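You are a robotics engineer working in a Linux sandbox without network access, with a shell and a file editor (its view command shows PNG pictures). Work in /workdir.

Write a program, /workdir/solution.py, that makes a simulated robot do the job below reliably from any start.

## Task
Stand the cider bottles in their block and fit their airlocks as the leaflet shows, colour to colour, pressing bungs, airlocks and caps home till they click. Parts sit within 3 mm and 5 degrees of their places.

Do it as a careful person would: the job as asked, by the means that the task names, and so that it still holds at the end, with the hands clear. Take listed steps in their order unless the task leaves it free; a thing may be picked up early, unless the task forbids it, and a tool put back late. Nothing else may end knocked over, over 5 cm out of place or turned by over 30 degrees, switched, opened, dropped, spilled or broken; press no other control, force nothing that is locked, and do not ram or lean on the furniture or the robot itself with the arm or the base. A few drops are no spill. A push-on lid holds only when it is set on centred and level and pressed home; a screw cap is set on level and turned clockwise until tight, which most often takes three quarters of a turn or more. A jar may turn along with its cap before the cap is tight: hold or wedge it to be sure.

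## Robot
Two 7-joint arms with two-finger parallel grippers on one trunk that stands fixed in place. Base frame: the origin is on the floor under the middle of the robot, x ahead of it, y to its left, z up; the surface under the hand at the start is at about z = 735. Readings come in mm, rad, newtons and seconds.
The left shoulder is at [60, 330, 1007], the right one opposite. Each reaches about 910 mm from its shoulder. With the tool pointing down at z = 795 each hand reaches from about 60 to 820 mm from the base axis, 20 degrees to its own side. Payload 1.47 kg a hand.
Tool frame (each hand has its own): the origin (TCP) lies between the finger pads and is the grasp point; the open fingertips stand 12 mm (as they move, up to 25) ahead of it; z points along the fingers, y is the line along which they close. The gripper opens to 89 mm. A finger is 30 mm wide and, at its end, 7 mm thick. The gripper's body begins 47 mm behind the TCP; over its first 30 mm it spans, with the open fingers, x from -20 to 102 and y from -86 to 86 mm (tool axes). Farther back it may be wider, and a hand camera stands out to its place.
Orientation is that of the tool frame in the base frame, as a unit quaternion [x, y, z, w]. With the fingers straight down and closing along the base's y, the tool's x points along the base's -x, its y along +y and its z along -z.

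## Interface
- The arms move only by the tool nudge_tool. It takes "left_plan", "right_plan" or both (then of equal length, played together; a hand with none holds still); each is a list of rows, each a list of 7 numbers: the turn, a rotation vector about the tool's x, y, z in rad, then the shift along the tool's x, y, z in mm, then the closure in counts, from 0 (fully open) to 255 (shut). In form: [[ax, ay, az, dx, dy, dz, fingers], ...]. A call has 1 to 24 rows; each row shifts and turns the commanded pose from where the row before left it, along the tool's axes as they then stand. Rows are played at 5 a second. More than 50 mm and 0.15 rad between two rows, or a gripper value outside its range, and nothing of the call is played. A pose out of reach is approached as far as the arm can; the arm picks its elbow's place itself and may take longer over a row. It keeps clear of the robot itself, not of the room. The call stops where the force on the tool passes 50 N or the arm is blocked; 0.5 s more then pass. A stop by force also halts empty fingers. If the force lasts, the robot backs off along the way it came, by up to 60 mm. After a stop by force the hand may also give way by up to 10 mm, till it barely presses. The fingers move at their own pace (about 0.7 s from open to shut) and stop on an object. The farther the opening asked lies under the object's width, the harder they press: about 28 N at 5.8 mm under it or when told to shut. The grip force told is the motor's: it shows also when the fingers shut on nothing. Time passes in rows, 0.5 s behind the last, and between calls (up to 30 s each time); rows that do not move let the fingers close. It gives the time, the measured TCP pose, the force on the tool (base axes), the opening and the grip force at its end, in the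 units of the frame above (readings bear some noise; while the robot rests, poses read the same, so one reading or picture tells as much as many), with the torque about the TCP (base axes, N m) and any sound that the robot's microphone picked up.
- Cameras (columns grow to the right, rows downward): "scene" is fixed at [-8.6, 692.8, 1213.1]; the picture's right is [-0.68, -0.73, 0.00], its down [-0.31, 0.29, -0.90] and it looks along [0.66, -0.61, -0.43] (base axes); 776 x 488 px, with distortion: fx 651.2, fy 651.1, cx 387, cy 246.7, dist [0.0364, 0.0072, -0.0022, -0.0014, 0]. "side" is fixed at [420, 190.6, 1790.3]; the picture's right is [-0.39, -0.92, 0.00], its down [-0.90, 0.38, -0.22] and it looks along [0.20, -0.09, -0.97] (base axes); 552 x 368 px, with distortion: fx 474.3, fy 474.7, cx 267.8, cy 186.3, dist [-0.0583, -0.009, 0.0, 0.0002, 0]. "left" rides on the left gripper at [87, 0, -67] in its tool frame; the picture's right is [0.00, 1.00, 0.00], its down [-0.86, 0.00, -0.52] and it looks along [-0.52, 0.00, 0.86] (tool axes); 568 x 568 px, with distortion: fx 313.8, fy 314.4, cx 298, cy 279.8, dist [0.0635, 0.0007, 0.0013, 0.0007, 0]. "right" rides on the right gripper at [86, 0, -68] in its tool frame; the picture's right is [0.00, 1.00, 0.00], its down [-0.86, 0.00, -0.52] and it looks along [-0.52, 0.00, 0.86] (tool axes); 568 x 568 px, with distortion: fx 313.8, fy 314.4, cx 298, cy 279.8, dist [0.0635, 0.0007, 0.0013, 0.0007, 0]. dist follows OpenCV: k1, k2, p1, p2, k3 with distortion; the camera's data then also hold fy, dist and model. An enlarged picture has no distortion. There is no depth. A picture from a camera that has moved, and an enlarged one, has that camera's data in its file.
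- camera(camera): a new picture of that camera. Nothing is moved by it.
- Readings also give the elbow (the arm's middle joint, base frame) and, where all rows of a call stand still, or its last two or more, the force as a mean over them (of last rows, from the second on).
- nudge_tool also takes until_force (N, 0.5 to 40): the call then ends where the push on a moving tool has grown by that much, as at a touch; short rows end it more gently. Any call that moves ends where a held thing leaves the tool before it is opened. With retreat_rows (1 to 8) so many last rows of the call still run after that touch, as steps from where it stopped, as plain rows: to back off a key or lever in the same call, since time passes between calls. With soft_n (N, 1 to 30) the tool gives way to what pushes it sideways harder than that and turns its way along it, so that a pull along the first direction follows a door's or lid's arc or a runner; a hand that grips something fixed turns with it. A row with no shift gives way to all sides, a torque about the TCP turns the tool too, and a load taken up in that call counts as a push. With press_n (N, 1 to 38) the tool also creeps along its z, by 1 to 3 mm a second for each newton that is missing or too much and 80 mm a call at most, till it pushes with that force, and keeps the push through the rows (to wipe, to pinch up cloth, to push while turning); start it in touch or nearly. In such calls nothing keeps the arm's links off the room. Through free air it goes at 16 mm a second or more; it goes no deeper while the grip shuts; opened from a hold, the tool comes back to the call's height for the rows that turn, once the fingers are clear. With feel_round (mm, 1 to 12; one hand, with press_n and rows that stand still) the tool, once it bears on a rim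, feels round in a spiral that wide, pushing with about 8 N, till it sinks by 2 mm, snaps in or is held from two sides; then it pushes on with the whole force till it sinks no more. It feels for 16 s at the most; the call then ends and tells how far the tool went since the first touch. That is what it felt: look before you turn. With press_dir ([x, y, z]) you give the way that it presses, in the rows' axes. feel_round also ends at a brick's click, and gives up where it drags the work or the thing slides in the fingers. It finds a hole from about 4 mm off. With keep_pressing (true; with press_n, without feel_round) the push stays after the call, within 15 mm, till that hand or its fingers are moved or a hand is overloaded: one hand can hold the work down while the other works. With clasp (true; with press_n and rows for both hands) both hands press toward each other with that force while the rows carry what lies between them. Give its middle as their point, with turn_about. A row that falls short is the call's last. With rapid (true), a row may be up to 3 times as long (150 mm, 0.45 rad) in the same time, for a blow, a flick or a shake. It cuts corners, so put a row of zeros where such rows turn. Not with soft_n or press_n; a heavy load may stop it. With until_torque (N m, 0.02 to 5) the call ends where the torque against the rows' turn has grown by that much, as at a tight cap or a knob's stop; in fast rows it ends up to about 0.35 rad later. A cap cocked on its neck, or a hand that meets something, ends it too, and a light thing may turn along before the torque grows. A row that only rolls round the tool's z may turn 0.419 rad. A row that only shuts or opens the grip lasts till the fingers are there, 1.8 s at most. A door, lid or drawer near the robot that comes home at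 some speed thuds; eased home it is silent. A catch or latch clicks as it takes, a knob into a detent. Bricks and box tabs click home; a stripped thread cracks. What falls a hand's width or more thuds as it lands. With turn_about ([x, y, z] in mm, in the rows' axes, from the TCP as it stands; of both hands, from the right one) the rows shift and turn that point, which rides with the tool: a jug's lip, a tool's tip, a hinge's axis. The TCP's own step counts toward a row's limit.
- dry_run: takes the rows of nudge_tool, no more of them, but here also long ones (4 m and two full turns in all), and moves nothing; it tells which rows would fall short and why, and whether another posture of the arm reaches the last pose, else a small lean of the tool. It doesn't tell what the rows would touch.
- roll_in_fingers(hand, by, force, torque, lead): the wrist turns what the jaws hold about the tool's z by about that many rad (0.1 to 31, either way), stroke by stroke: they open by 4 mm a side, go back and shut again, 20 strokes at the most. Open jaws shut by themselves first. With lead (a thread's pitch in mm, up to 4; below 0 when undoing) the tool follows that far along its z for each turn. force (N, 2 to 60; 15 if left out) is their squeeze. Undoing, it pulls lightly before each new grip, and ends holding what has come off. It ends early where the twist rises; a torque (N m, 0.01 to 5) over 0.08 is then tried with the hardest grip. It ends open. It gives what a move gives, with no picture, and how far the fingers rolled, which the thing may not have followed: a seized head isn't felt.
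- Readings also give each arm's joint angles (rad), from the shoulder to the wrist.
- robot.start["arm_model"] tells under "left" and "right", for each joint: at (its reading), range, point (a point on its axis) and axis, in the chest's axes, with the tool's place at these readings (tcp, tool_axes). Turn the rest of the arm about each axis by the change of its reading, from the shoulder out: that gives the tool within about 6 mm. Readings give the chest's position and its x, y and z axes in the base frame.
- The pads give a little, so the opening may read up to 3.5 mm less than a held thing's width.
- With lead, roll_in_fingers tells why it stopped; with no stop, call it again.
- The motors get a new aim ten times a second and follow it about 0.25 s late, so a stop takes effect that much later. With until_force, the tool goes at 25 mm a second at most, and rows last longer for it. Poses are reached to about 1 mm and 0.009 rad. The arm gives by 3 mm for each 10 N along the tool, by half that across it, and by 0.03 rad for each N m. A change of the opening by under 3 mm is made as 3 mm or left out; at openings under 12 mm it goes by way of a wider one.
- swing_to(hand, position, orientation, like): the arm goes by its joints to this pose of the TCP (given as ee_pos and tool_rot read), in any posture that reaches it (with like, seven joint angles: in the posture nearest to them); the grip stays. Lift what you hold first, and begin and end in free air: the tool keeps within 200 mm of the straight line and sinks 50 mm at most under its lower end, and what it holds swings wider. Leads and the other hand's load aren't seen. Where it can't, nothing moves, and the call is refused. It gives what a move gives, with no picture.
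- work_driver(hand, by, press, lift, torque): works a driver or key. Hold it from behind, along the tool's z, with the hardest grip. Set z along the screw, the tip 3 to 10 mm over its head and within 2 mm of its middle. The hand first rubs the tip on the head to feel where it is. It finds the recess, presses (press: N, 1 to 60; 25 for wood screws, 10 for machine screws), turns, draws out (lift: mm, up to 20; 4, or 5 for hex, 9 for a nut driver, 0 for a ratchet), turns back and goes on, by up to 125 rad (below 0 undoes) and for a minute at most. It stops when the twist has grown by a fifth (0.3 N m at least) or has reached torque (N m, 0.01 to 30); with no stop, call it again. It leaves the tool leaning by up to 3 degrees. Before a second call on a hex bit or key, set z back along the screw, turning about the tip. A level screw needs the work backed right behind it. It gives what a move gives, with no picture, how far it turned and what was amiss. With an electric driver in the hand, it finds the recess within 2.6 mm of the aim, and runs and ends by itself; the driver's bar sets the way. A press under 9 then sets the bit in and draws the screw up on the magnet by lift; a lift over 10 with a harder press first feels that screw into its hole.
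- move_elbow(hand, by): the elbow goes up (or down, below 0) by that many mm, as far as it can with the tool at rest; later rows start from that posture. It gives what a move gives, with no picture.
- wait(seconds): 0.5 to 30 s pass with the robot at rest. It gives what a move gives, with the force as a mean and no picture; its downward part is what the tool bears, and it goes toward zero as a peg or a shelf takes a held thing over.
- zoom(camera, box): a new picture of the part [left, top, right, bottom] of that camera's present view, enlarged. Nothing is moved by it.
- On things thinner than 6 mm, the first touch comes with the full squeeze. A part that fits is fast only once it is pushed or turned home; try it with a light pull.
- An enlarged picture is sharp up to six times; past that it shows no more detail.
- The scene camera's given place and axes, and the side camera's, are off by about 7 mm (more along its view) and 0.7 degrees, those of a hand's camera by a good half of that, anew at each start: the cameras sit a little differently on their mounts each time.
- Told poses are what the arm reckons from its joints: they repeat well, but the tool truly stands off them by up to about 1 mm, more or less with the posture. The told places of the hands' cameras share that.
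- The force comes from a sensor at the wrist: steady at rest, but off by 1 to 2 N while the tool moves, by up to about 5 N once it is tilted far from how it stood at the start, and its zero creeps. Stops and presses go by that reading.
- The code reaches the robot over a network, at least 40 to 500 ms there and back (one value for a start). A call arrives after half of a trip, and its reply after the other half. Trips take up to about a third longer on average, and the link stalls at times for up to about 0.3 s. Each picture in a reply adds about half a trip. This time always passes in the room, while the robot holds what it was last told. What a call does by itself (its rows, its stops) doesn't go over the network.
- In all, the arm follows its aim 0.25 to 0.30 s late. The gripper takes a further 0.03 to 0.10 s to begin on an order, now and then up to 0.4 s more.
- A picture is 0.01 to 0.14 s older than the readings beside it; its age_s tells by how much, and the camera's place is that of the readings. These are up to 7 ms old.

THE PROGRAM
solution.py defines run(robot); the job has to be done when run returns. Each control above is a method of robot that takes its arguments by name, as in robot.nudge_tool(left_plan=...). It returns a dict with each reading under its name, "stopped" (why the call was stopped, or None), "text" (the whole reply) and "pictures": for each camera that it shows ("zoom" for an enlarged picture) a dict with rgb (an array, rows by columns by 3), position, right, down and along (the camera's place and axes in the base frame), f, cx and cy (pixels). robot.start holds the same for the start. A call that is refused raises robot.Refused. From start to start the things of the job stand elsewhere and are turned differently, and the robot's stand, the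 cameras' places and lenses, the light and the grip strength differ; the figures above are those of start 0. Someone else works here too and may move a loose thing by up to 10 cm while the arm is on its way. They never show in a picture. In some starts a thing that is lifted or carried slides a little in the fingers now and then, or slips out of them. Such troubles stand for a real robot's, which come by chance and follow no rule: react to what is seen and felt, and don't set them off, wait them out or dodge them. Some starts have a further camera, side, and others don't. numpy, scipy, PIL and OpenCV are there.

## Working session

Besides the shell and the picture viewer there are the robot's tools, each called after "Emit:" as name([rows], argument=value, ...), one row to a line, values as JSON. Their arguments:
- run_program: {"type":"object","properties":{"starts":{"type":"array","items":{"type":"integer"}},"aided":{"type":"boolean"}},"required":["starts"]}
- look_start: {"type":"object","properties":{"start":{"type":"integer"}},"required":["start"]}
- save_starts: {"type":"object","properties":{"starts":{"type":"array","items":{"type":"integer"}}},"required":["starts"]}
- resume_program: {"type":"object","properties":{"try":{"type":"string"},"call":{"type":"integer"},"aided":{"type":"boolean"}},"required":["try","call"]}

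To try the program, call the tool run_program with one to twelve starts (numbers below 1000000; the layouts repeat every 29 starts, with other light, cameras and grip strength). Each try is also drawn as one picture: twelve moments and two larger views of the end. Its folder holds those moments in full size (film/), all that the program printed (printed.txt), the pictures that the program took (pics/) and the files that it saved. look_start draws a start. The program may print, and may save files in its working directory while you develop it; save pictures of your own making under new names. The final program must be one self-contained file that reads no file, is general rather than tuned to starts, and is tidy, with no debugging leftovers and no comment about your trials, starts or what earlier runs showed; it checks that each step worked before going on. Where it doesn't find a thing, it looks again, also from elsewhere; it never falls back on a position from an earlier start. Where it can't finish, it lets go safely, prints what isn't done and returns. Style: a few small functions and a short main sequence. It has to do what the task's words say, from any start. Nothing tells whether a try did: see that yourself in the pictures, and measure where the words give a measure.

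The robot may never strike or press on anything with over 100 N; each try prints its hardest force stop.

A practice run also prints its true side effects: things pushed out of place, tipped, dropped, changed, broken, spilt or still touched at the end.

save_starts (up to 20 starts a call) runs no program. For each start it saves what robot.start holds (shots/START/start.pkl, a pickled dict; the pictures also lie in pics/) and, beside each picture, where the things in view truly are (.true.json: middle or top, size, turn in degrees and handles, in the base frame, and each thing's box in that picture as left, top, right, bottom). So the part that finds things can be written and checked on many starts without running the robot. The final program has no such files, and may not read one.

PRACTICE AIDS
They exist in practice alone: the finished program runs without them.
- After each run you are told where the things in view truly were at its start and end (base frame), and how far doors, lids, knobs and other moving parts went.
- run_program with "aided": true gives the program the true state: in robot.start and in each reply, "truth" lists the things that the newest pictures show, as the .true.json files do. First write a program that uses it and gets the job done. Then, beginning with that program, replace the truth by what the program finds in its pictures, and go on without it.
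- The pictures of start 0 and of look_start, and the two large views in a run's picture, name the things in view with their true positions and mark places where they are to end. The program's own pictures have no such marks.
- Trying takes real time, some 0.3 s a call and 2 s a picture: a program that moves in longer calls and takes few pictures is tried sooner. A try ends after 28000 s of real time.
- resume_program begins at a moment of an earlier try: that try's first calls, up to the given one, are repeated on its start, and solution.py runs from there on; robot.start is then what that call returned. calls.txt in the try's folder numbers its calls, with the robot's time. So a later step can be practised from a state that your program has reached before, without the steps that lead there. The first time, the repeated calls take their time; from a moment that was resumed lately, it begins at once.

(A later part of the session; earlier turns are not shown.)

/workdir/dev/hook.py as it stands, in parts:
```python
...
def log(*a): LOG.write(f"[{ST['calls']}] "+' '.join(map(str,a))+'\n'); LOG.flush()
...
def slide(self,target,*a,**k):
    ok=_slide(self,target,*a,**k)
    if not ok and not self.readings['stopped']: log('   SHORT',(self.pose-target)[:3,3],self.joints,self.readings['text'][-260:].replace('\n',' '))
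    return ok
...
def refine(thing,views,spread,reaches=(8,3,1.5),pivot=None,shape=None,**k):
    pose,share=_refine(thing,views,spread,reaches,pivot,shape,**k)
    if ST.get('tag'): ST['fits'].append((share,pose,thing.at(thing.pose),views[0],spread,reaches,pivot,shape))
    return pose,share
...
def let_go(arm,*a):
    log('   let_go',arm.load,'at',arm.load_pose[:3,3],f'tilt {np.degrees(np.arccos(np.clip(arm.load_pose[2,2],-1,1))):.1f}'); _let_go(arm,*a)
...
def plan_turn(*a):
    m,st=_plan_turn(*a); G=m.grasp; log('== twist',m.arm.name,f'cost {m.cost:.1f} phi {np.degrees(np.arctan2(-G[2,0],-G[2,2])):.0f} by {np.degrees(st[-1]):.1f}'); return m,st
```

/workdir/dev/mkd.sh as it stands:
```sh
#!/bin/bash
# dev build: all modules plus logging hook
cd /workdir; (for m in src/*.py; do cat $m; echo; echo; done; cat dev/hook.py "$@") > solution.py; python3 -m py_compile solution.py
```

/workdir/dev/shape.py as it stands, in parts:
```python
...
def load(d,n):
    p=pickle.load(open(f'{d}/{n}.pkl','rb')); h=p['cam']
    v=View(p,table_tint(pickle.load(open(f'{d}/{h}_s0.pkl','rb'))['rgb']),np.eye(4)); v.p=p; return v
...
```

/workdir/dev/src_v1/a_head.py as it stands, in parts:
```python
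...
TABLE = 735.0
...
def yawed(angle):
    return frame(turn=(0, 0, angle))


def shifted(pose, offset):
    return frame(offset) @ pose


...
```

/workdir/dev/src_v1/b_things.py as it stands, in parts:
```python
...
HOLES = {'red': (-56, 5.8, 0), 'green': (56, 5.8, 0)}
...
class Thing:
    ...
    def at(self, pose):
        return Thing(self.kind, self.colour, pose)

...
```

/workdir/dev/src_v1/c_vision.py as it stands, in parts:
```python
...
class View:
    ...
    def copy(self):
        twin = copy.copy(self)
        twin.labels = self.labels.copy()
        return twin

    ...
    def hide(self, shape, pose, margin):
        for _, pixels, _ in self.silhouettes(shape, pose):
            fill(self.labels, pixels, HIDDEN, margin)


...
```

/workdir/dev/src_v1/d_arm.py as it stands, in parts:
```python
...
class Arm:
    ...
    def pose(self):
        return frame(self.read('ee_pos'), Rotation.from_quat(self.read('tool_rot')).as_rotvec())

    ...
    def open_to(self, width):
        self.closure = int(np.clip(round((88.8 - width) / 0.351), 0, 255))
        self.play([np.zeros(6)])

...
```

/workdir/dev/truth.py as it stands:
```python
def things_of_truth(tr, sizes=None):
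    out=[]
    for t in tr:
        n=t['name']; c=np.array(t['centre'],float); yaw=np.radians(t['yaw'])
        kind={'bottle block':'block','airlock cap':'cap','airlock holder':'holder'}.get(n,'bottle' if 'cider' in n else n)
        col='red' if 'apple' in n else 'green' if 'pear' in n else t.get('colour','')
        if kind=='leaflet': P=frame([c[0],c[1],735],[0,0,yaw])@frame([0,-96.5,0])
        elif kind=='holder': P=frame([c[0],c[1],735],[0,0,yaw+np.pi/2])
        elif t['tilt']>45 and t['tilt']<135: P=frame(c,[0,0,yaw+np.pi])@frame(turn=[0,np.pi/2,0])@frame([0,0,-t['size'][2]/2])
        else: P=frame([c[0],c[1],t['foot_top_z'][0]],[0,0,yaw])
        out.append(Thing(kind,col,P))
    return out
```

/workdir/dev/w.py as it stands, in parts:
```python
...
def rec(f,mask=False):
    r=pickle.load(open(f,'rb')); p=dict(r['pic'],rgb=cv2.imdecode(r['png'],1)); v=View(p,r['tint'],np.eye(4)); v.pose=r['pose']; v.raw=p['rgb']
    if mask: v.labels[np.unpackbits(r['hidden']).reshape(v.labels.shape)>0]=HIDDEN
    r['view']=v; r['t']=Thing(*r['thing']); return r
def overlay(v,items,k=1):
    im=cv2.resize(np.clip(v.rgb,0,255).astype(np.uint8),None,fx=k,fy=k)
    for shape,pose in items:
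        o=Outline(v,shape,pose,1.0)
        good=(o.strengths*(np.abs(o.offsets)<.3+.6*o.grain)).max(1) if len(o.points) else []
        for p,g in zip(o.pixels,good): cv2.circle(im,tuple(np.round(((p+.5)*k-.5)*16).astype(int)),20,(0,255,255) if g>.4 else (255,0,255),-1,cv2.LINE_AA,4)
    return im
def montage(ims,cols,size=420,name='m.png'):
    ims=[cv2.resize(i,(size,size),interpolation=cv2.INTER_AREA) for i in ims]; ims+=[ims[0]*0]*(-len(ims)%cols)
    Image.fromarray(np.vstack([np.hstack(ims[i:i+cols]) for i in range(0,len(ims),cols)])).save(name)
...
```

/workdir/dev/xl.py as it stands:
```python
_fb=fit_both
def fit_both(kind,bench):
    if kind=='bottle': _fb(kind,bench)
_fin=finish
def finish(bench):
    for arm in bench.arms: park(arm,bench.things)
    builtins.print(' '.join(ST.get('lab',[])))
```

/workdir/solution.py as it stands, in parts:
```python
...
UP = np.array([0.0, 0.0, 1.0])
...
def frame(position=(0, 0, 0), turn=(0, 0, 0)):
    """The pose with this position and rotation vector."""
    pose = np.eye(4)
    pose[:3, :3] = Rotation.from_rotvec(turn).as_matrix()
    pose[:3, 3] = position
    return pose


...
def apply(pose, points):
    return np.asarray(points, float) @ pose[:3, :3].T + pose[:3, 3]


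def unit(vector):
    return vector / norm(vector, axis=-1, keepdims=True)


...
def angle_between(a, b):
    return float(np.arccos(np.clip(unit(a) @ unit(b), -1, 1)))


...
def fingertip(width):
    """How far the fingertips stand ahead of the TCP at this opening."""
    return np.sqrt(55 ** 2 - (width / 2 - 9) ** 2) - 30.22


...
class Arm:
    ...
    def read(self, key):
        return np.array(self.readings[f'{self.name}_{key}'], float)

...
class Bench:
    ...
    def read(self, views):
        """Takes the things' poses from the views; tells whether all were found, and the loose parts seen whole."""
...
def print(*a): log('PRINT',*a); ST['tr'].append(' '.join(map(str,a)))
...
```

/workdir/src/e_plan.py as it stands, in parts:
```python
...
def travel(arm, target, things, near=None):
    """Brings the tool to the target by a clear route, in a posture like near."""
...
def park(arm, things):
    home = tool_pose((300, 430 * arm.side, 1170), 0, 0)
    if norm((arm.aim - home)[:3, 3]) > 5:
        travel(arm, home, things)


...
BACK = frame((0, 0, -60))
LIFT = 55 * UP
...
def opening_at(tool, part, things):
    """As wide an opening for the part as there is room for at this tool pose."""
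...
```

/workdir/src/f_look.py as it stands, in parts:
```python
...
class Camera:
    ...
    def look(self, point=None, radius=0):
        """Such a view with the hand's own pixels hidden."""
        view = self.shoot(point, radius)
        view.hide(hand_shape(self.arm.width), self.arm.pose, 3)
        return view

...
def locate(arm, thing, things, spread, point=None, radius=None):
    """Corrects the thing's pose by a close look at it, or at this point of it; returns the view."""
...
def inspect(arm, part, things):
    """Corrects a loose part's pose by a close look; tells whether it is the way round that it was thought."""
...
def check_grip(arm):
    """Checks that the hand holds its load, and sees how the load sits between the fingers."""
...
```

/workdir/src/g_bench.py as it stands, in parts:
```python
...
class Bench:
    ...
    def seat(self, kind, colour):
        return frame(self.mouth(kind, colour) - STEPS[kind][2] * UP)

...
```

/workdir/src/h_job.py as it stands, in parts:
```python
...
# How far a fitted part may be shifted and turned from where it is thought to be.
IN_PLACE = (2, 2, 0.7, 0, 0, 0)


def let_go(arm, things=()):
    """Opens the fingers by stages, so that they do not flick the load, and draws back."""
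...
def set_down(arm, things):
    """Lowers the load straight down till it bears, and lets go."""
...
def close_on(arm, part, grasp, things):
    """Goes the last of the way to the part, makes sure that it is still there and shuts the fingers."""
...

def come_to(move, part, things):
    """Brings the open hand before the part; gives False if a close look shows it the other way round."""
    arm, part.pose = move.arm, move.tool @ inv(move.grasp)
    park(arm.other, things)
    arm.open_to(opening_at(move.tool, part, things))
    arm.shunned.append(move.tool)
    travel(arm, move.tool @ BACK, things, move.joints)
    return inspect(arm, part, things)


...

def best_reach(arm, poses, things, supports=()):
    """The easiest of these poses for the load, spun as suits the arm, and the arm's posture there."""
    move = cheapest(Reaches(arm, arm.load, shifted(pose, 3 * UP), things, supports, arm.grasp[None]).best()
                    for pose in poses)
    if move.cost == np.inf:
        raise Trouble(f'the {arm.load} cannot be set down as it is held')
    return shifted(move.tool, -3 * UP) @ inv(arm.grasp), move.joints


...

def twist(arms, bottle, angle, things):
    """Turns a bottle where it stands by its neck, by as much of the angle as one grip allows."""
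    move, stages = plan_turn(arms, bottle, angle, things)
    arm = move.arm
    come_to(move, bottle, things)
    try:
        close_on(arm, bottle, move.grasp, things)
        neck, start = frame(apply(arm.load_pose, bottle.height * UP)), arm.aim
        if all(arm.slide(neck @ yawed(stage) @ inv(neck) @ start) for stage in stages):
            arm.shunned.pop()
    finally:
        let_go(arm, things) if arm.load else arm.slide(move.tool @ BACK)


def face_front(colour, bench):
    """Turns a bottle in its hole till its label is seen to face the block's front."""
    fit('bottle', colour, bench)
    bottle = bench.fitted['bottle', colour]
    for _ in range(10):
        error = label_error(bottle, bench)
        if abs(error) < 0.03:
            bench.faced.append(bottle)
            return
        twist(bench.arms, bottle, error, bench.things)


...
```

View /workdir/start0/pics/000_scene.png

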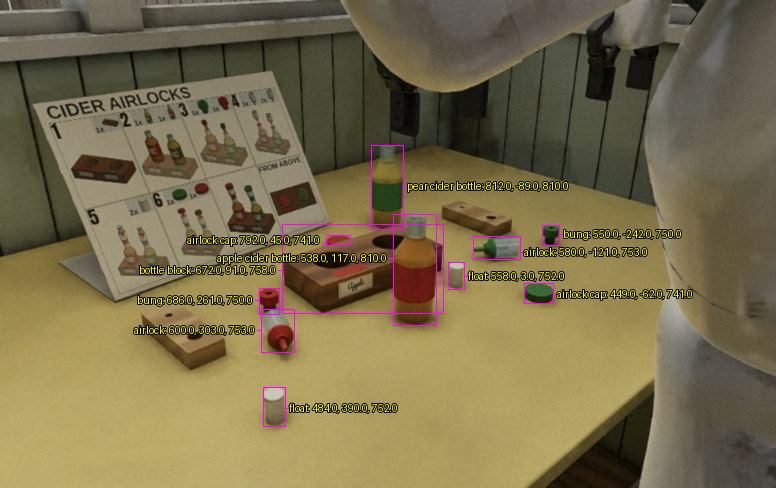

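```bash
cd /workdir; ls runs | sed 's/_.*//' | uniq -c | tail -9 | tr '\n' ' '; grep -n "FLOAT_FALL =\|'float': Pinch" runs/021_start15/solution.py runs/024_start15/solution.py; cat > dev/of2.py <<'E'
exec(open('/workdir/dev/w.py').read())
import re
for d in sorted(glob.glob(f'/workdir/runs/{sys.argv[1]}_start*')):
    fs=sorted(glob.glob(d+'/*.pkl'),key=lambda f:int(os.path.basename(f).split('_')[0]))
    fs=[f for f in fs if 'survey' not in f]
    for i,f in enumerate(fs[:-1]):
        if f.endswith('grip_float.pkl') and fs[i+1].endswith('loc_float.pkl') and fs[i-1].endswith('loc_airlock.pkl'):
            a,g,l=[pickle.load(open(x,'rb')) for x in fs[i-1:i+2]]
            def tr(r,name,p):
                c=[t for t in r['truth'] if t['name']==name]
                return min(c,key=lambda t:norm(np.array(t['centre'])-p)) if c else None
            top=apply(a['result'],75*UP); A=tr(a,'airlock',top); G=tr(g,'float',top); F=tr(l,'float',top)
            R=g['tool'][:3,:3]; y=unit(R[:,1]*[1,1,0]); x=np.cross(y,-UP); B=np.array([x,y])[:,:2]
            tilt=np.degrees(np.arctan2(R[2,0],-R[2,2]))
            ea=top[:2]-A['centre'][:2]; eg=apply(g['result'],17.5*UP)[:2]-G['centre'][:2]
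            loc=(inv(g['result'])@g['tool']@frame((0,0,fingertip(22)-4)))[:3,3]
            fin=np.array(F['centre'][:2])-A['centre'][:2]; seen=l['result'][:2,3]-top[:2]
            print(d[-7:],f'tilt{tilt:4.0f} pinch{loc[[0,2]].round()} ftilt {G["tilt"]}/{np.degrees(angle_between(g["result"][:3,2],UP)):.1f} aim',(B@(ea-eg)).round(1),'final',(B@fin).round(1),f'{norm(fin):.1f}','seen',(B@seen).round(1),F['tilt'])
E
OMP_NUM_THREADS=1 python3 dev/of2.py '02[1-5]'
```

```text
      1 020      12 021       3 022       3 023      12 024       4 025      12 026       4 027      12 028 runs/021_start15/solution.py:882:         'float': Pinch(22, 4, (33, 28, 17), (0, -11, 11)),
runs/021_start15/solution.py:1220:FLOAT_FALL = 15
runs/024_start15/solution.py:890:         'float': Pinch(22, (4,), (29, 31, 17), (0, -11, 11)),
runs/024_start15/solution.py:1228:FLOAT_FALL = 19
start12 tilt -15 pinch[-11.  37.] ftilt 0/0.3 aim [1.4 0.3] final [1.5 2.6] 3.0 seen [1.8 2.5] 0
start12 tilt -28 pinch[-11.  39.] ftilt 2/0.3 aim [-1.1  0.3] final [0. 0.] 0.0 seen [ 0.  -0.6] 0
start13 tilt   1 pinch[-2. 33.] ftilt 1/0.3 aim [-0.1 -0.7] final [0.6 3.1] 3.2 seen [-0.   2.6] 0
start13 tilt -29 pinch[-9. 39.] ftilt 2/0.9 aim [ 0.6 -0.5] final [ 0.5 -1.9] 2.0 seen [ 2.4 -2.4] 0
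start16 tilt  -0 pinch[ 1. 34.] ftilt 1/0.2 aim [0.8 0.3] final [ 0. -2.] 2.0 seen [ 0.5 -2.1] 0
start16 tilt  45 pinch[ 7. 40.] ftilt 0/0.3 aim [-0.8 -0.1] final [-0.5  0.9] 1.0 seen [-0.3  0.7] 0
start18 tilt  16 pinch[12. 36.] ftilt 1/0.2 aim [-1.1 -0.2] final [ 1. -2.] 2.2 seen [ 0.9 -1.7] 0
start18 tilt  45 pinch[ 7. 40.] ftilt 0/0.5 aim [ 0.  -0.2] final [-0.3 -1. ] 1.0 seen [-0.8 -0.8] 0
start19 tilt  15 pinch[10. 36.] ftilt 0/1.0 aim [-0.5  0.4] final [0.1 2.2] 2.2 seen [0.5 2. ] 0
start19 tilt  -0 pinch[11. 35.] ftilt 1/0.4 aim [0.7 0.2] final [ 0.5 -2.2] 2.2 seen [ 0.1 -2.6] 0
_start2 tilt  -0 pinch[ 2. 33.] ftilt 0/0.5 aim [0.2 0.7] final [ 0.8 -2.9] 3.0 seen [ 0.6 -3.6] 0
_start2 tilt  31 pinch[ 9. 38.] ftilt 1/0.9 aim [0.5 0.4] final [0.4 1.4] 1.4 seen [-0.1  1.1] 0
start20 tilt   1 pinch[-1. 32.] ftilt 1/0.3 aim [-0.7  0. ] final [-1.   1.7] 2.0 seen [-1.4  0.9] 0
start20 tilt  -0 pinch[ 1. 35.] ftilt 1/1.1 aim [0.4 0.8] final [-0. -2.] 2.0 seen [ 0.6 -2.9] 0
start21 tilt   1 pinch[-1. 34.] ftilt 1/0.6 aim [-0.7  0.6] final [0.7 1.2] 1.4 seen [1.1 0.6] 0
start21 tilt  15 pinch[10. 36.] ftilt 1/1.4 aim [-0.6  0.4] final [0.5 0.9] 1.0 seen [0.1 0.2] 0
start22 tilt   1 pinch[-1. 34.] ftilt 1/0.2 aim [ 0.1 -0.2] final [ 0.  -2.8] 2.8 seen [-0.1 -3.2] 0
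start22 tilt -29 pinch[-10.  38.] ftilt 1/0.1 aim [-0.5  0. ] final [-0.1 -2.2] 2.2 seen [ 0.4 -1.6] 0
start27 tilt  -1 pinch[ 1. 35.] ftilt 1/1.4 aim [ 0.1 -0.4] final [0.7 1.2] 1.4 seen [0.2 1.7] 0
start27 tilt   1 pinch[-1. 33.] ftilt 1/0.3 aim [-0.  -0.7] final [0.8 2.9] 3.0 seen [1.2 3.3] 0
start28 tilt  15 pinch[10. 35.] ftilt 0/1.1 aim [-0.2  0.3] final [-1.   0.3] 1.0 seen [-0.9  0.1] 0
start28 tilt  16 pinch[10. 35.] ftilt 1/0.4 aim [-1.7 -0.2] final [-1.7 -1. ] 2.0 seen [-1.4 -0.2] 0
_start0 tilt -15 pinch[ 0. 31.] ftilt 0/0.1 aim [ 0.6 -0.2] final [ 0.3 -1. ] 1.0 seen [-0.3 -0.4] 0
_start0 tilt -15 pinch[-1. 32.] ftilt 0/0.2 aim [-0.1 -0.7] final [-1.4  0.4] 1.4 seen [-0.6  0.5] 0
start11 tilt -28 pinch[-10.  34.] ftilt 2/0.6 aim [ 0.7 -0.9] final [ 0.9 -0.5] 1.0 seen [ 0.1 -0.3] 0
start11 tilt  15 pinch[11. 32.] ftilt 0/0.2 aim [-0.4 -0.1] final [-0.7 -0.7] 1.0 seen [ 0.3 -0.4] 0
start14 tilt   0 pinch[10. 30.] ftilt 0/0.1 aim [-0.3 -0.9] final [-0.5  0.9] 1.0 seen [-0.6  1.7] 0
start14 tilt  16 pinch[ 0. 31.] ftilt 1/0.5 aim [-0.8  0. ] final [-0.9 -0.5] 1.0 seen [-0.3 -0.3] 0
start15 tilt -14 pinch[ 1. 32.] ftilt 1/1.6 aim [-0.1  0.6] final [1.  0.3] 1.0 seen [1.6 0.2] 0
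start15 tilt -28 pinch[-9. 34.] ftilt 2/0.3 aim [0.7 0.6] final [0.7 0.7] 1.0 seen [ 2.8 -0.1] 0
start17 tilt -28 pinch[-11.  34.] ftilt 2/0.3 aim [-0.1 -0.2] final [ 0.9 -0.5] 1.0 seen [ 0.4 -0.1] 0
start17 tilt  16 pinch[-0. 31.] ftilt 2/0.8 aim [-0.8 -0.2] final [-0.9 -0.5] 1.0 seen [-0. -0.] 0
start23 tilt -28 pinch[-11.  35.] ftilt 2/0.4 aim [0.3 0.1] final [ 0.7 -0.7] 1.0 seen [ 0.9 -0.1] 0
start23 tilt  -0 pinch[-2. 30.] ftilt 0/1.4 aim [-1.6 -0.4] final [-0.9 -0.5] 1.0 seen [-0.1 -0.1] 0
start24 tilt  -0 pinch[ 0. 29.] ftilt 0/0.1 aim [ 0.2 -0.1] final [-0.7 -0.7] 1.0 seen [ 0.  -0.7] 0
start24 tilt  15 pinch[ 0. 32.] ftilt 0/0.1 aim [ 0.1 -0.4] final [ 0.5 -0.9] 1.0 seen [ 0.5 -0.4] 0
start25 tilt -14 pinch[-1. 27.] ftilt 3/2.7 aim [ 2.1 -0.3] final [ 0.7 -0.7] 1.0 seen [-0.  -0.4] 0
start25 tilt -28 pinch[-10.  30.] ftilt 6/6.0 aim [ 1.4 -0.2] final [0.7 0.7] 1.0 seen [0.2 0.8] 0
start26 tilt -15 pinch[-0. 31.] ftilt 0/1.0 aim [0.7 0.3] final [ 1. -1.] 1.4 seen [ 0.5 -0.5] 0
start26 tilt  -0 pinch[-0. 29.] ftilt 0/0.5 aim [ 0.3 -0. ] final [1.  0.3] 1.0 seen [-0.2  0.9] 0
_start3 tilt  -0 pinch[-1. 31.] ftilt 0/0.5 aim [0.3 1.1] final [-0.   1.4] 1.4 seen [0.4 0.5] 0
_start3 tilt  16 pinch[-1. 31.] ftilt 1/0.2 aim [-0.3 -0.7] final [-0.7 -1.2] 1.4 seen [-0.7 -0.6] 0
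_start5 tilt  -0 pinch[-2. 29.] ftilt 0/1.1 aim [-0.8  0.2] final [-0.9  0.5] 1.0 seen [-0.7  0.2] 0
_start5 tilt  -0 pinch[-1. 28.] ftilt 0/1.0 aim [-0.6 -0.1] final [0. 0.] 0.0 seen [-0.6 -0.2] 0
_start9 tilt  -0 pinch[ 0. 30.] ftilt 0/0.2 aim [-0.  -0.2] final [-0.5 -0.9] 1.0 seen [-0.4 -0.1] 0
_start9 tilt   1 pinch[-1. 29.] ftilt 1/0.2 aim [-1.3 -0.4] final [-0.7 -1.2] 1.4 seen [-0.6 -0.2] 0
```

```bash
cd /workdir; cat > dev/of3.py <<'E'
exec(open('/workdir/dev/w.py').read())
rng=np.random.default_rng(1); E={}; ims=[]
for f in sorted(glob.glob('/workdir/runs/02[78]_start*/*_loc_bottle.pkl')):
    r=rec(f,True); col=r['t'].colour; T={t['name']:t for t in r['truth']}
    b=T.get({'red':'apple','green':'pear'}[col]+' cider bottle'); k=T.get('bottle block')
    if not b or not k or abs(b['centre'][2]-822)>1: continue
    bot=r['t'].at(r['result']); dist=norm(r['tool'][:3,3]-apply(bot.pose,150*UP))
    tag='grip' if dist<30 else 'label' if norm((r['tool']-bot.pose)[:2,3])>65 and r['spread'][0]==2 else None
    if not tag: continue
    K=frame((*k['centre'][:2],TABLE),np.radians(k['yaw'])*UP); true=np.array(b['centre'][:2])-apply(K,HOLES[col])[:2]
    v=r['view']; raw=v.copy()
    others=[Thing('bottle',c,frame(T[n+' cider bottle']['centre']-75*UP)) for c,n in (('red','apple'),('green','pear')) if n+' cider bottle' in T]
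    for o in others: v.hide(o.shape,o.pose,8)
    blk=Thing('block','',shifted(K,(*rng.normal(size=2),0)))
    P,sh=refine(blk,[v],(2,2,0.01,0,0,0.02))
    bot.pose[2,3]=TABLE+12
    d=unit((v.eye-bot.middle)[:2]); B=np.array([d,[-d[1],d[0]]])
    for name,shape in (('all',None),('sleeve',bot.shape[1:2]),('sl+am',bot.shape[1:3])):
        Q,s2=refine(bot,[raw],(2,2,0,0,0,0),(4,2,1),shape=shape)
        est=Q[:2,3]-apply(P,HOLES[col])[:2]
        E.setdefault((tag,name),[]).append([*(B@(est-true)),norm(est),norm(true),sh,s2])
        if name=='sleeve' and tag=='grip' and len(ims)<40: ims.append(overlay(v,[(blk.shape,P)])//2+overlay(raw,[(shape,Q)])//2)
for key,e in E.items():
    e=np.array(e); print(key,len(e),'mean',e.mean(0),'std',e.std(0),'max',np.abs(e[:,:2]).max(0),'min',e[:,4:].min(0))
montage(ims[::5],4,480)
E
OMP_NUM_THREADS=1 python3 dev/of3.py
```

```text
('label', 'all') 94 mean [-0.62 -0.08  1.52  1.36  0.68  0.35] std [0.84 0.48 0.69 0.61 0.07 0.04] max [2.81 1.51] min [0.47 0.27]
('label', 'sleeve') 94 mean [-0.67 -0.08  1.5   1.36  0.68  0.41] std [0.63 0.47 0.7  0.61 0.07 0.07] max [2.05 1.58] min [0.47 0.24]
('label', 'sl+am') 94 mean [-0.94 -0.08  1.57  1.36  0.68  0.47] std [0.59 0.46 0.78 0.61 0.07 0.06] max [2.5  1.55] min [0.47 0.33]
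('grip', 'all') 61 mean [0.36 0.23 1.55 1.33 0.63 0.43] std [1.   0.58 0.83 0.66 0.1  0.05] max [2.86 1.5 ] min [0.41 0.27]
('grip', 'sleeve') 61 mean [-0.39  0.17  1.52  1.33  0.63  0.27] std [0.74 0.54 0.68 0.66 0.1  0.08] max [1.91 1.17] min [0.41 0.06]
('grip', 'sl+am') 61 mean [-0.21  0.14  1.35  1.33  0.63  0.41] std [0.69 0.53 0.7  0.66 0.1  0.08] max [1.61 1.19] min [0.41 0.18]
```

View /workdir/m.png

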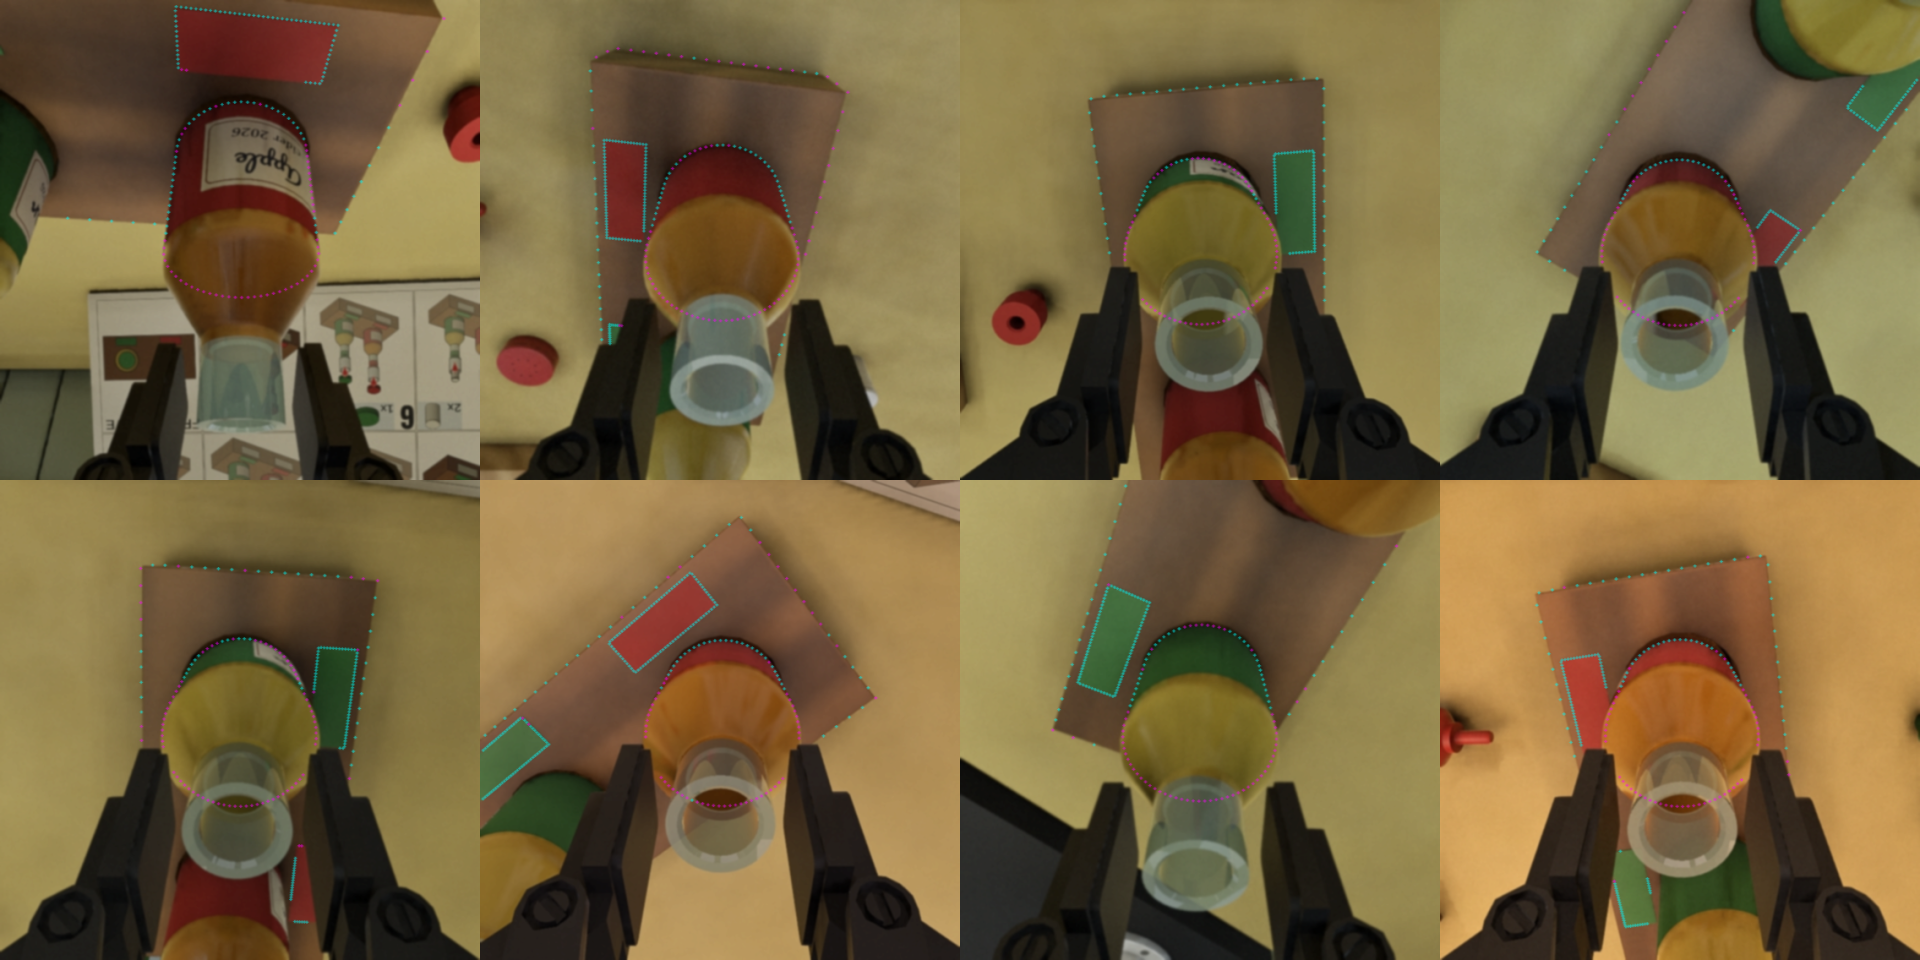

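```bash
cd /workdir; for f in runs/02[78]_start*/log.txt; do awk '/== label/{on=1} on&&/loc .* bottle/{match($0,/sh[0-9.]+/); print substr($0,RSTART+2,RLENGTH-2)}' $f; done | sort -n | uniq -c | head -12 | tr '\n' ';'; python3 - <<'P'
s=open('src/h_job.py').read()
a=s.index('def come_to('); b=s.index('def best_reach(')
s=s[:a]+'''def take_hold(move, part, things):
    """Goes to the part and grips it; gives False if a close look shows it the other way round."""
    arm, part.pose = move.arm, move.tool @ inv(move.grasp)
    park(arm.other, things)
    arm.open_to(opening_at(move.tool, part, things))
    arm.shunned.append(move.tool)
    travel(arm, move.tool @ BACK, things, move.joints)
    if not inspect(arm, part, things):
        return False
    try:
        close_on(arm, part, move.grasp, things)
    except Trouble:
        arm.slide(move.tool @ BACK)
        raise
    return True


def pick(move, part, things):
    """Takes hold of the part and lifts it; tells whether it did."""
    arm = move.arm
    if not take_hold(move, part, things):
        return False
    try:
        arm.slide(shifted(arm.aim, LIFT))
        check_grip(arm)
    except Trouble:
        set_down(arm, things)
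        raise
    arm.shunned.pop()
    return True


'''+s[b:]
a=s.index('def twist('); b=s.index('def face_front(')
s=s[:a]+'''def centre(arm, colour, bench):
    """Shifts the bottle that hangs in its hole to the hole's middle, seeing both from where the hand is."""
    bottle, mouth = arm.load, bench.mouth('bottle', colour)
    locate(arm, bench.block, bench.things, (2, 2, 0, 0, 0, 0.02), mouth, 110)
    wanted = shifted(bench.seat('bottle', colour), HOVER)
    seen, _ = refine(bottle.at(wanted), [arm.camera.look(mouth, 80)], (2, 2, 0, 0, 0, 0), (4, 2, 1),
                     shape=bottle.shape[1:3])
    arm.slide(shifted(arm.aim, np.clip((wanted - seen)[:3, 3], -2, 2)))


def twist(colour, angle, bench):
    """Raises a bottle a little in its hole, turns it by as much of the angle as one grip allows and sets it back."""
    bottle, things = bench.fitted['bottle', colour], bench.things
    move, stages = plan_turn(bench.arms, bottle, angle, things)
    arm = move.arm
    take_hold(move, bottle, things)
    neck, start = frame(apply(arm.load_pose, bottle.height * UP)), shifted(arm.aim, HOVER + SAG)
    with suppress(Trouble):
        if all(arm.slide(neck @ yawed(stage) @ inv(neck) @ start) for stage in (0, *stages)):
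            arm.shunned.pop()
            centre(arm, colour, bench)
    arm.slide(shifted(arm.aim, -3 * HOVER), step=3, until_force=4)
    let_go(arm, things)
    bottle.pose = bench.seat('bottle', colour)


'''+s[b:]
s=s.replace("twist(bench.arms, bottle, error, bench.things)","twist(colour, error, bench)")
s=s.replace('''IN_PLACE = (2, 2, 0.7, 0, 0, 0)
''','''IN_PLACE = (2, 2, 0.7, 0, 0, 0)
# How high a bottle hangs while it is turned, and how far the arm gives under it.
HOVER, SAG = 3.5 * UP, 1.4 * UP
''')
open('src/h_job.py','w').write(s)
P
cat >> dev/hook.py <<'E'
def true_off(colour):
    T={t['name']:t for t in ST['truth']}; b=T.get({'red':'apple','green':'pear'}[colour]+' cider bottle'); k=T.get('bottle block')
    return np.array(b['centre'])-apply(frame((*k['centre'][:2],TABLE),np.radians(k['yaw'])*UP),HOLES[colour]+87*UP) if b and k else None
_centre=centre
def centre(arm,colour,bench):
    a=arm.aim; _centre(arm,colour,bench); log('== centre',colour,'shift',(arm.aim-a)[:3,3],'true off',true_off(colour),'F',arm.read('force'))
_face=face_front
def face_front(colour,bench):
    _face(colour,bench); o=true_off(colour); log('== faced',colour,o); ST['lab'].append(f'off{norm(o[:2]):.1f}' if o is not None else '')
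E
dev/mkd.sh dev/xl.py
```

```text
      1 0.30;      2 0.31;      2 0.34;      3 0.36;      5 0.37;      7 0.38;      9 0.39;     10 0.40;     20 0.41;     13 0.42;     11 0.43;     11 0.44;
```

Emit:
run_program(starts=[1190,1193,1195,1207,1210,1214], aided=true)

```text
start 1190: the program ran to its end; ended at 249 s after 161 calls; force stops 0; side effects: none; picture: runs/029_start1190/film.png
truly, at the start (base frame, mm): bottle block middle [714.0, 157.0, 758.0], turned -94.0 degrees; apple cider bottle middle [595.0, 261.0, 810.0], turned -131.0 degrees; float middle [466.0, 231.0, 752.0], turned -108.0 degrees; pear cider bottle middle [821.0, -21.0, 810.0], turned -79.0 degrees; float middle [484.0, 147.0, 752.0], turned 8.0 degrees; bung middle [533.0, 378.0, 750.0], turned 53.0 degrees; airlock middle [624.0, 579.0, 753.0], turned 8.0 degrees; airlock cap middle [821.0, 485.0, 741.0], turned 0.0 degrees; bung middle [593.0, 70.0, 750.0], turned 22.0 degrees; airlock middle [581.0, 136.0, 753.0], turned -27.0 degrees; airlock cap middle [503.0, -54.0, 741.0], turned 16.0 degrees; airlock holder middle [694.0, -160.0, 748.0], turned -90.0 degrees; airlock holder middle [694.0, 440.0, 748.0], turned -90.0 degrees
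truly, at the end (base frame, mm): bottle block middle [714.0, 157.0, 758.0], turned -94.0 degrees; apple cider bottle middle [725.0, 213.0, 822.0], turned -94.0 degrees; float middle [466.0, 231.0, 752.0], turned -108.0 degrees; pear cider bottle middle [717.0, 100.0, 822.0], turned -92.0 degrees; float middle [484.0, 147.0, 752.0], turned 8.0 degrees; bung middle [533.0, 378.0, 750.0], turned 53.0 degrees; airlock middle [624.0, 579.0, 753.0], turned 8.0 degrees; airlock cap middle [821.0, 485.0, 741.0], turned 0.0 degrees; bung middle [593.0, 70.0, 750.0], turned 22.0 degrees; airlock middle [581.0, 136.0, 753.0], turned -27.0 degrees; airlock cap middle [503.0, -54.0, 741.0], turned 16.0 degrees
r53.2/52.0 r-0.7/0.0 off1.4 g-29.4/-30.0 g-0.9/-2.0 off1.3
calls 161

start 1193: the program ran to its end; ended at 278 s after 184 calls; force stops 0; side effects: none; picture: runs/029_start1193/film.png
truly, at the start (base frame, mm): bottle block middle [468.0, 83.0, 758.0], turned 175.0 degrees; apple cider bottle middle [768.0, 372.0, 810.0], turned 34.0 degrees; float middle [768.0, 3.0, 752.0], turned 23.0 degrees; pear cider bottle middle [775.0, -173.0, 810.0], turned -106.0 degrees; float middle [698.0, 53.0, 752.0], turned 88.0 degrees; bung middle [443.0, 244.0, 750.0], turned 80.0 degrees; airlock middle [603.0, 254.0, 753.0], turned -116.0 degrees; airlock cap middle [686.0, -37.0, 741.0], turned 10.0 degrees; bung middle [514.0, -117.0, 750.0], turned 113.0 degrees; airlock middle [691.0, -354.0, 753.0], turned 52.0 degrees; airlock cap middle [411.0, -222.0, 741.0], turned -23.0 degrees; airlock holder middle [644.0, -260.0, 748.0], turned -90.0 degrees
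truly, at the end (base frame, mm): bottle block middle [468.0, 83.0, 758.0], turned 175.0 degrees; apple cider bottle middle [524.0, 71.0, 822.0], turned 174.0 degrees; float middle [768.0, 3.0, 752.0], turned 23.0 degrees; pear cider bottle middle [412.0, 82.0, 822.0], turned 175.0 degrees; float middle [698.0, 53.0, 752.0], turned 88.0 degrees; bung middle [443.0, 244.0, 750.0], turned 80.0 degrees; airlock middle [603.0, 254.0, 753.0], turned -116.0 degrees; airlock cap middle [686.0, -37.0, 741.0], turned 10.0 degrees; bung middle [514.0, -117.0, 750.0], turned 113.0 degrees; airlock middle [691.0, -354.0, 753.0], turned 52.0 degrees; airlock cap middle [411.0, -222.0, 741.0], turned -23.0 degrees
r-180.0/172.0 r-9.0/-8.0 r1.1/1.0 off1.5 g41.5/42.0 g-0.1/0.0 off0.3
calls 184

start 1195: the program ran to its end; ended at 286 s after 160 calls; force stops 0; side effects: none; picture: runs/029_start1195/film.png
truly, at the start (base frame, mm): bottle block middle [681.0, 104.0, 758.0], turned 144.0 degrees; apple cider bottle middle [484.0, 39.0, 810.0], turned -128.0 degrees; float middle [505.0, 180.0, 752.0], turned -177.0 degrees; pear cider bottle middle [705.0, -92.0, 810.0], turned -50.0 degrees; float middle [539.0, -410.0, 752.0], turned 87.0 degrees; bung middle [737.0, 367.0, 750.0], turned 29.0 degrees; airlock middle [487.0, 353.0, 753.0], turned -111.0 degrees; airlock cap middle [586.0, -60.0, 741.0], turned 53.0 degrees; bung middle [404.0, -41.0, 750.0], turned 149.0 degrees; airlock middle [662.0, -195.0, 753.0], turned 162.0 degrees; airlock cap middle [368.0, -121.0, 741.0], turned -47.0 degrees; airlock holder middle [644.0, 290.0, 748.0], turned -90.0 degrees; airlock holder middle [644.0, -310.0, 748.0], turned -90.0 degrees
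truly, at the end (base frame, mm): bottle block middle [681.0, 104.0, 758.0], turned 144.0 degrees; apple cider bottle middle [723.0, 66.0, 822.0], turned 144.0 degrees; float middle [505.0, 180.0, 752.0], turned -177.0 degrees; pear cider bottle middle [632.0, 132.0, 822.0], turned 144.0 degrees; float middle [539.0, -410.0, 752.0], turned 87.0 degrees; bung middle [737.0, 367.0, 750.0], turned 29.0 degrees; airlock middle [487.0, 353.0, 753.0], turned -111.0 degrees; airlock cap middle [586.0, -60.0, 741.0], turned 53.0 degrees; bung middle [404.0, -41.0, 750.0], turned 149.0 degrees; airlock middle [662.0, -195.0, 753.0], turned 162.0 degrees; airlock cap middle [368.0, -121.0, 741.0], turned -47.0 degrees
r-87.5/-87.0 r-0.9/0.0 off0.4 g-61.3/-61.0 g-0.0/0.0 off0.4
calls 160

start 1207: the program ran to its end; ended at 342 s after 203 calls; force stops 0; side effects: none; picture: runs/029_start1207/film.png
truly, at the start (base frame, mm): bottle block middle [725.0, 95.0, 758.0], turned 5.0 degrees; apple cider bottle middle [834.0, -85.0, 810.0], turned 75.0 degrees; float middle [520.0, 113.0, 752.0], turned 101.0 degrees; pear cider bottle middle [650.0, -33.0, 810.0], turned -144.0 degrees; float middle [573.0, -329.0, 752.0], turned 37.0 degrees; bung middle [708.0, 213.0, 750.0], turned 150.0 degrees; airlock middle [443.0, 128.0, 753.0], turned 123.0 degrees; airlock cap middle [564.0, 351.0, 741.0], turned -69.0 degrees; bung middle [791.0, -234.0, 750.0], turned -164.0 degrees; airlock middle [680.0, -218.0, 753.0], turned 150.0 degrees; airlock cap middle [591.0, -179.0, 741.0], turned 69.0 degrees; airlock holder middle [694.0, 290.0, 748.0], turned -90.0 degrees; airlock holder middle [694.0, -310.0, 748.0], turned -90.0 degrees
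truly, at the end (base frame, mm): bottle block middle [725.0, 95.0, 758.0], turned 5.0 degrees; apple cider bottle middle [670.0, 96.0, 822.0], turned 4.0 degrees; float middle [520.0, 113.0, 752.0], turned 101.0 degrees; pear cider bottle middle [782.0, 105.0, 822.0], turned 4.0 degrees; float middle [573.0, -329.0, 752.0], turned 37.0 degrees; bung middle [708.0, 213.0, 750.0], turned 150.0 degrees; airlock middle [443.0, 128.0, 753.0], turned 123.0 degrees; airlock cap middle [564.0, 351.0, 741.0], turned -69.0 degrees; bung middle [791.0, -234.0, 750.0], turned -164.0 degrees; airlock middle [680.0, -218.0, 753.0], turned 150.0 degrees; airlock cap middle [591.0, -179.0, 741.0], turned 69.0 degrees
r-10.9/-10.0 r0.6/1.0 off1.3 g-164.4/-149.0 g-45.7/-44.0 g1.1/1.0 off1.8
calls 203

start 1210: the program ran to its end; ended at 337 s after 240 calls; force stops 0; side effects: none; picture: runs/029_start1210/film.png
truly, at the start (base frame, mm): bottle block middle [648.0, 86.0, 758.0], turned -95.0 degrees; apple cider bottle middle [685.0, 283.0, 810.0], turned -74.0 degrees; float middle [552.0, 47.0, 752.0], turned 51.0 degrees; pear cider bottle middle [735.0, -107.0, 810.0], turned -51.0 degrees; float middle [660.0, -69.0, 752.0], turned -146.0 degrees; bung middle [746.0, 379.0, 750.0], turned 115.0 degrees; airlock middle [688.0, 458.0, 753.0], turned 9.0 degrees; airlock cap middle [577.0, 299.0, 741.0], turned -41.0 degrees; bung middle [766.0, 90.0, 750.0], turned -4.0 degrees; airlock middle [479.0, -2.0, 753.0], turned -70.0 degrees; airlock cap middle [486.0, 169.0, 741.0], turned -34.0 degrees; airlock holder middle [644.0, -210.0, 748.0], turned -90.0 degrees
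truly, at the end (base frame, mm): bottle block middle [648.0, 86.0, 758.0], turned -95.0 degrees; apple cider bottle middle [658.0, 141.0, 822.0], turned -94.0 degrees; float middle [552.0, 47.0, 752.0], turned 51.0 degrees; pear cider bottle middle [649.0, 29.0, 822.0], turned -95.0 degrees; float middle [660.0, -69.0, 752.0], turned -146.0 degrees; bung middle [746.0, 379.0, 750.0], turned 115.0 degrees; airlock middle [688.0, 458.0, 753.0], turned 9.0 degrees; airlock cap middle [577.0, 299.0, 741.0], turned -41.0 degrees; bung middle [766.0, 90.0, 750.0], turned -4.0 degrees; airlock middle [479.0, -2.0, 753.0], turned -70.0 degrees; airlock cap middle [486.0, 169.0, 741.0], turned -34.0 degrees
r179.8/-156.0 r102.2/99.0 r-2.3/-3.0 r-0.7/-1.0 off0.7 g-179.9/-134.0 g16.1/16.0 g1.0/0.0 off0.7
calls 240

start 1214: the program ran to its end; ended at 258 s after 145 calls; force stops 0; side effects: none; picture: runs/029_start1214/film.png
truly, at the start (base frame, mm): bottle block middle [681.0, -136.0, 758.0], turned -179.0 degrees; apple cider bottle middle [411.0, 3.0, 810.0], turned 40.0 degrees; float middle [665.0, -39.0, 752.0], turned 173.0 degrees; pear cider bottle middle [464.0, -97.0, 810.0], turned 2.0 degrees; float middle [730.0, -29.0, 752.0], turned -18.0 degrees; bung middle [823.0, 40.0, 750.0], turned 153.0 degrees; airlock middle [710.0, 80.0, 753.0], turned -176.0 degrees; airlock cap middle [514.0, 169.0, 741.0], turned 84.0 degrees; bung middle [514.0, -447.0, 750.0], turned -165.0 degrees; airlock middle [501.0, -374.0, 753.0], turned 149.0 degrees; airlock cap middle [713.0, -259.0, 741.0], turned 12.0 degrees; airlock holder middle [644.0, -360.0, 748.0], turned -90.0 degrees; airlock holder middle [644.0, 240.0, 748.0], turned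 -90.0 degrees
truly, at the end (base frame, mm): bottle block middle [681.0, -136.0, 758.0], turned -179.0 degrees; apple cider bottle middle [737.0, -140.0, 822.0], turned -179.0 degrees; float middle [665.0, -39.0, 752.0], turned 173.0 degrees; pear cider bottle middle [625.0, -143.0, 822.0], turned -178.0 degrees; float middle [730.0, -29.0, 752.0], turned -18.0 degrees; bung middle [823.0, 40.0, 750.0], turned 153.0 degrees; airlock middle [710.0, 80.0, 753.0], turned -176.0 degrees; airlock cap middle [514.0, 169.0, 741.0], turned 84.0 degrees; bung middle [514.0, -447.0, 750.0], turned -165.0 degrees; airlock middle [501.0, -374.0, 753.0], turned 149.0 degrees; airlock cap middle [713.0, -259.0, 741.0], turned 12.0 degrees
r63.6/63.0 r-0.7/0.0 off0.8 g-1.3/-1.0 off0.2
calls 145
```

```bash
cd /workdir; for f in runs/02[789]_start*/log.txt; do awk -v f=$f '/== label/{on=1} on&&/loc .* bottle/{match($0,/sh[0-9.]+/); if (substr($0,RSTART+2,RLENGTH-2)<0.37) print f,$0}' $f; done | cut -c1-170; grep -h "== centre\|== faced" runs/029*/log.txt | cut -c1-130
```

```text
runs/027_start13/log.txt [112]    loc red bottle d [-3.8  2.5 -1.1] r [0. 0. 0.] sh0.36 n9 w37.4 err[-1.6 -0.9 -0.8] tilt0/0
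runs/028_start1161/log.txt [113]    loc red bottle d [-1.  -0.7  0.4] r [ 0.  0. -0.] sh0.36 n9 w37.6 err[-2.  -0.7 -1.1] tilt0/0
runs/028_start1166/log.txt [119]    loc red bottle d [-1.6 -1.2 -0.1] r [-0. -0.  0.] sh0.31 n9 w36.8 err[-1.8 -2.  -0. ] tilt0/0
runs/028_start1166/log.txt [139]    loc red bottle d [-2.  -2.2 -0.9] r [ 0.  0. -0.] sh0.30 n9 w37.5 err[-2.  -2.4 -0.2] tilt0/0
runs/028_start1175/log.txt [165]    loc green bottle d [-0.4  0.6  0.4] r [0. 0. 0.] sh0.34 n9 w37.2 err[0.4 0.7 1.3] tilt0/0
runs/028_start1175/log.txt [189]    loc green bottle d [-2.3  0.3  0.9] r [-0. -0.  0.] sh0.31 n9 w37.2 err[0.4 1.1 0.8] tilt0/0
runs/028_start1185/log.txt [110]    loc red bottle d [-1.7 -5.1 -0.5] r [0. 0. 0.] sh0.34 n9 w0.0 err[-0.5 -3.3  0.1] tilt0/0
runs/028_start1185/log.txt [142]    loc green bottle d [-1.2  1.5  0.7] r [0. 0. 0.] sh0.36 n9 w0.0 err[-0.8 -0.5 -0.4] tilt0/0
runs/029_start1190/log.txt [133]    loc red bottle d [ 1.4  1.1 -0.9] r [0. 0. 0.] sh0.36 n9 w37.6 err[-0.6  0.7 -1.7] tilt0/0
runs/029_start1195/log.txt [124]    loc red bottle d [ 1.1 -1.8 -1.4] r [0. 0. 0.] sh0.29 n9 w37.2 err[ 0.  -2.  -1.6] tilt0/0
runs/029_start1214/log.txt [138]    loc red bottle d [-3.  -0.4  0.8] r [0. 0. 0.] sh0.35 n9 w0.0 err[-2.1 -2.  -0. ] tilt0/0
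[123] == centre red shift [1.2 0.5 0. ] true off [0.3 0.5 2. ] F [ 0.3  0.1 -5.2]
[133] == faced red [1.3 0.5 0. ]
[149] == centre green shift [-0.6 -0.5  0. ] true off [0.1 0.3 4. ] F [ 0.4  0.  -5.2]
[159] == faced green [ 1.1 -0.7  0. ]
[115] == centre red shift [0.5 0.1 0. ] true off [-0.3 -0.3  3. ] F [-0.3 -0.4 -5.1]
[141] == centre red shift [ 0.4 -0.2  0. ] true off [-0.3 -0.3  4. ] F [-0.1 -0.5 -4.7]
[150] == faced red [ 0.7 -1.3  0. ]
[171] == centre green shift [-0.7 -0.4  0. ] true off [ 0.3 -0.1  4. ] F [-0.4 -0.2 -4.9]
[182] == faced green [ 0.3 -0.1  0. ]
[115] == centre red shift [-1.2 -0.5  0. ] true off [ 0.1 -0.4  3. ] F [-0.2 -0.6 -4.9]
[124] == faced red [ 0.1 -0.4  0. ]
[148] == centre green shift [0.3 0.  0. ] true off [-1.3 -0.2  3. ] F [-0.1 -0.4 -5.3]
[158] == faced green [-0.3 -0.2  0. ]
[127] == centre red shift [ 0.6 -0.3  0. ] true off [0.3 1.1 4. ] F [-0.3 -0.3 -5. ]
[137] == faced red [1.3 0.1 0. ]
[164] == centre green shift [ 0.4 -1.1  0. ] true off [-0.3  0.3  3. ] F [-0.5 -0.6 -4.8]
[191] == centre green shift [ 0.7 -0.4  0. ] true off [ 0.7 -0.7  2. ] F [-0.7 -0.6 -5.2]
[201] == faced green [ 1.7 -0.7  0. ]
[118] == centre red shift [-1.   1.4  0. ] true off [-0.7  0.7  2. ] F [-0.2 -0.4 -4.3]
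[147] == centre red shift [-0.3 -0.4  0. ] true off [0.3 0.7 4. ] F [ 0.  -0.1 -4.3]
[168] == centre red shift [-1.9 -0.8  0. ] true off [-0.7 -0.3  3. ] F [-0.1  0.  -4.4]
[175] == faced red [-0.7 -0.3  0. ]
[201] == centre green shift [ 0.9 -0.1  0. ] true off [ 1.1 -0.7  3. ] F [ 0.   0.4 -4.4]
[228] == centre green shift [-1.4  0.2  0. ] true off [0.1 0.3 4. ] F [-0.1  0.1 -4.3]
[238] == faced green [ 0.1 -0.7  0. ]
[128] == centre red shift [0.6 0.7 0. ] true off [-0.1 -0.2  3. ] F [-0.2  0.2 -4.7]
[138] == faced red [-0.1  0.8  0. ]
[143] == faced green [-0.1 -0.2  0. ]
```

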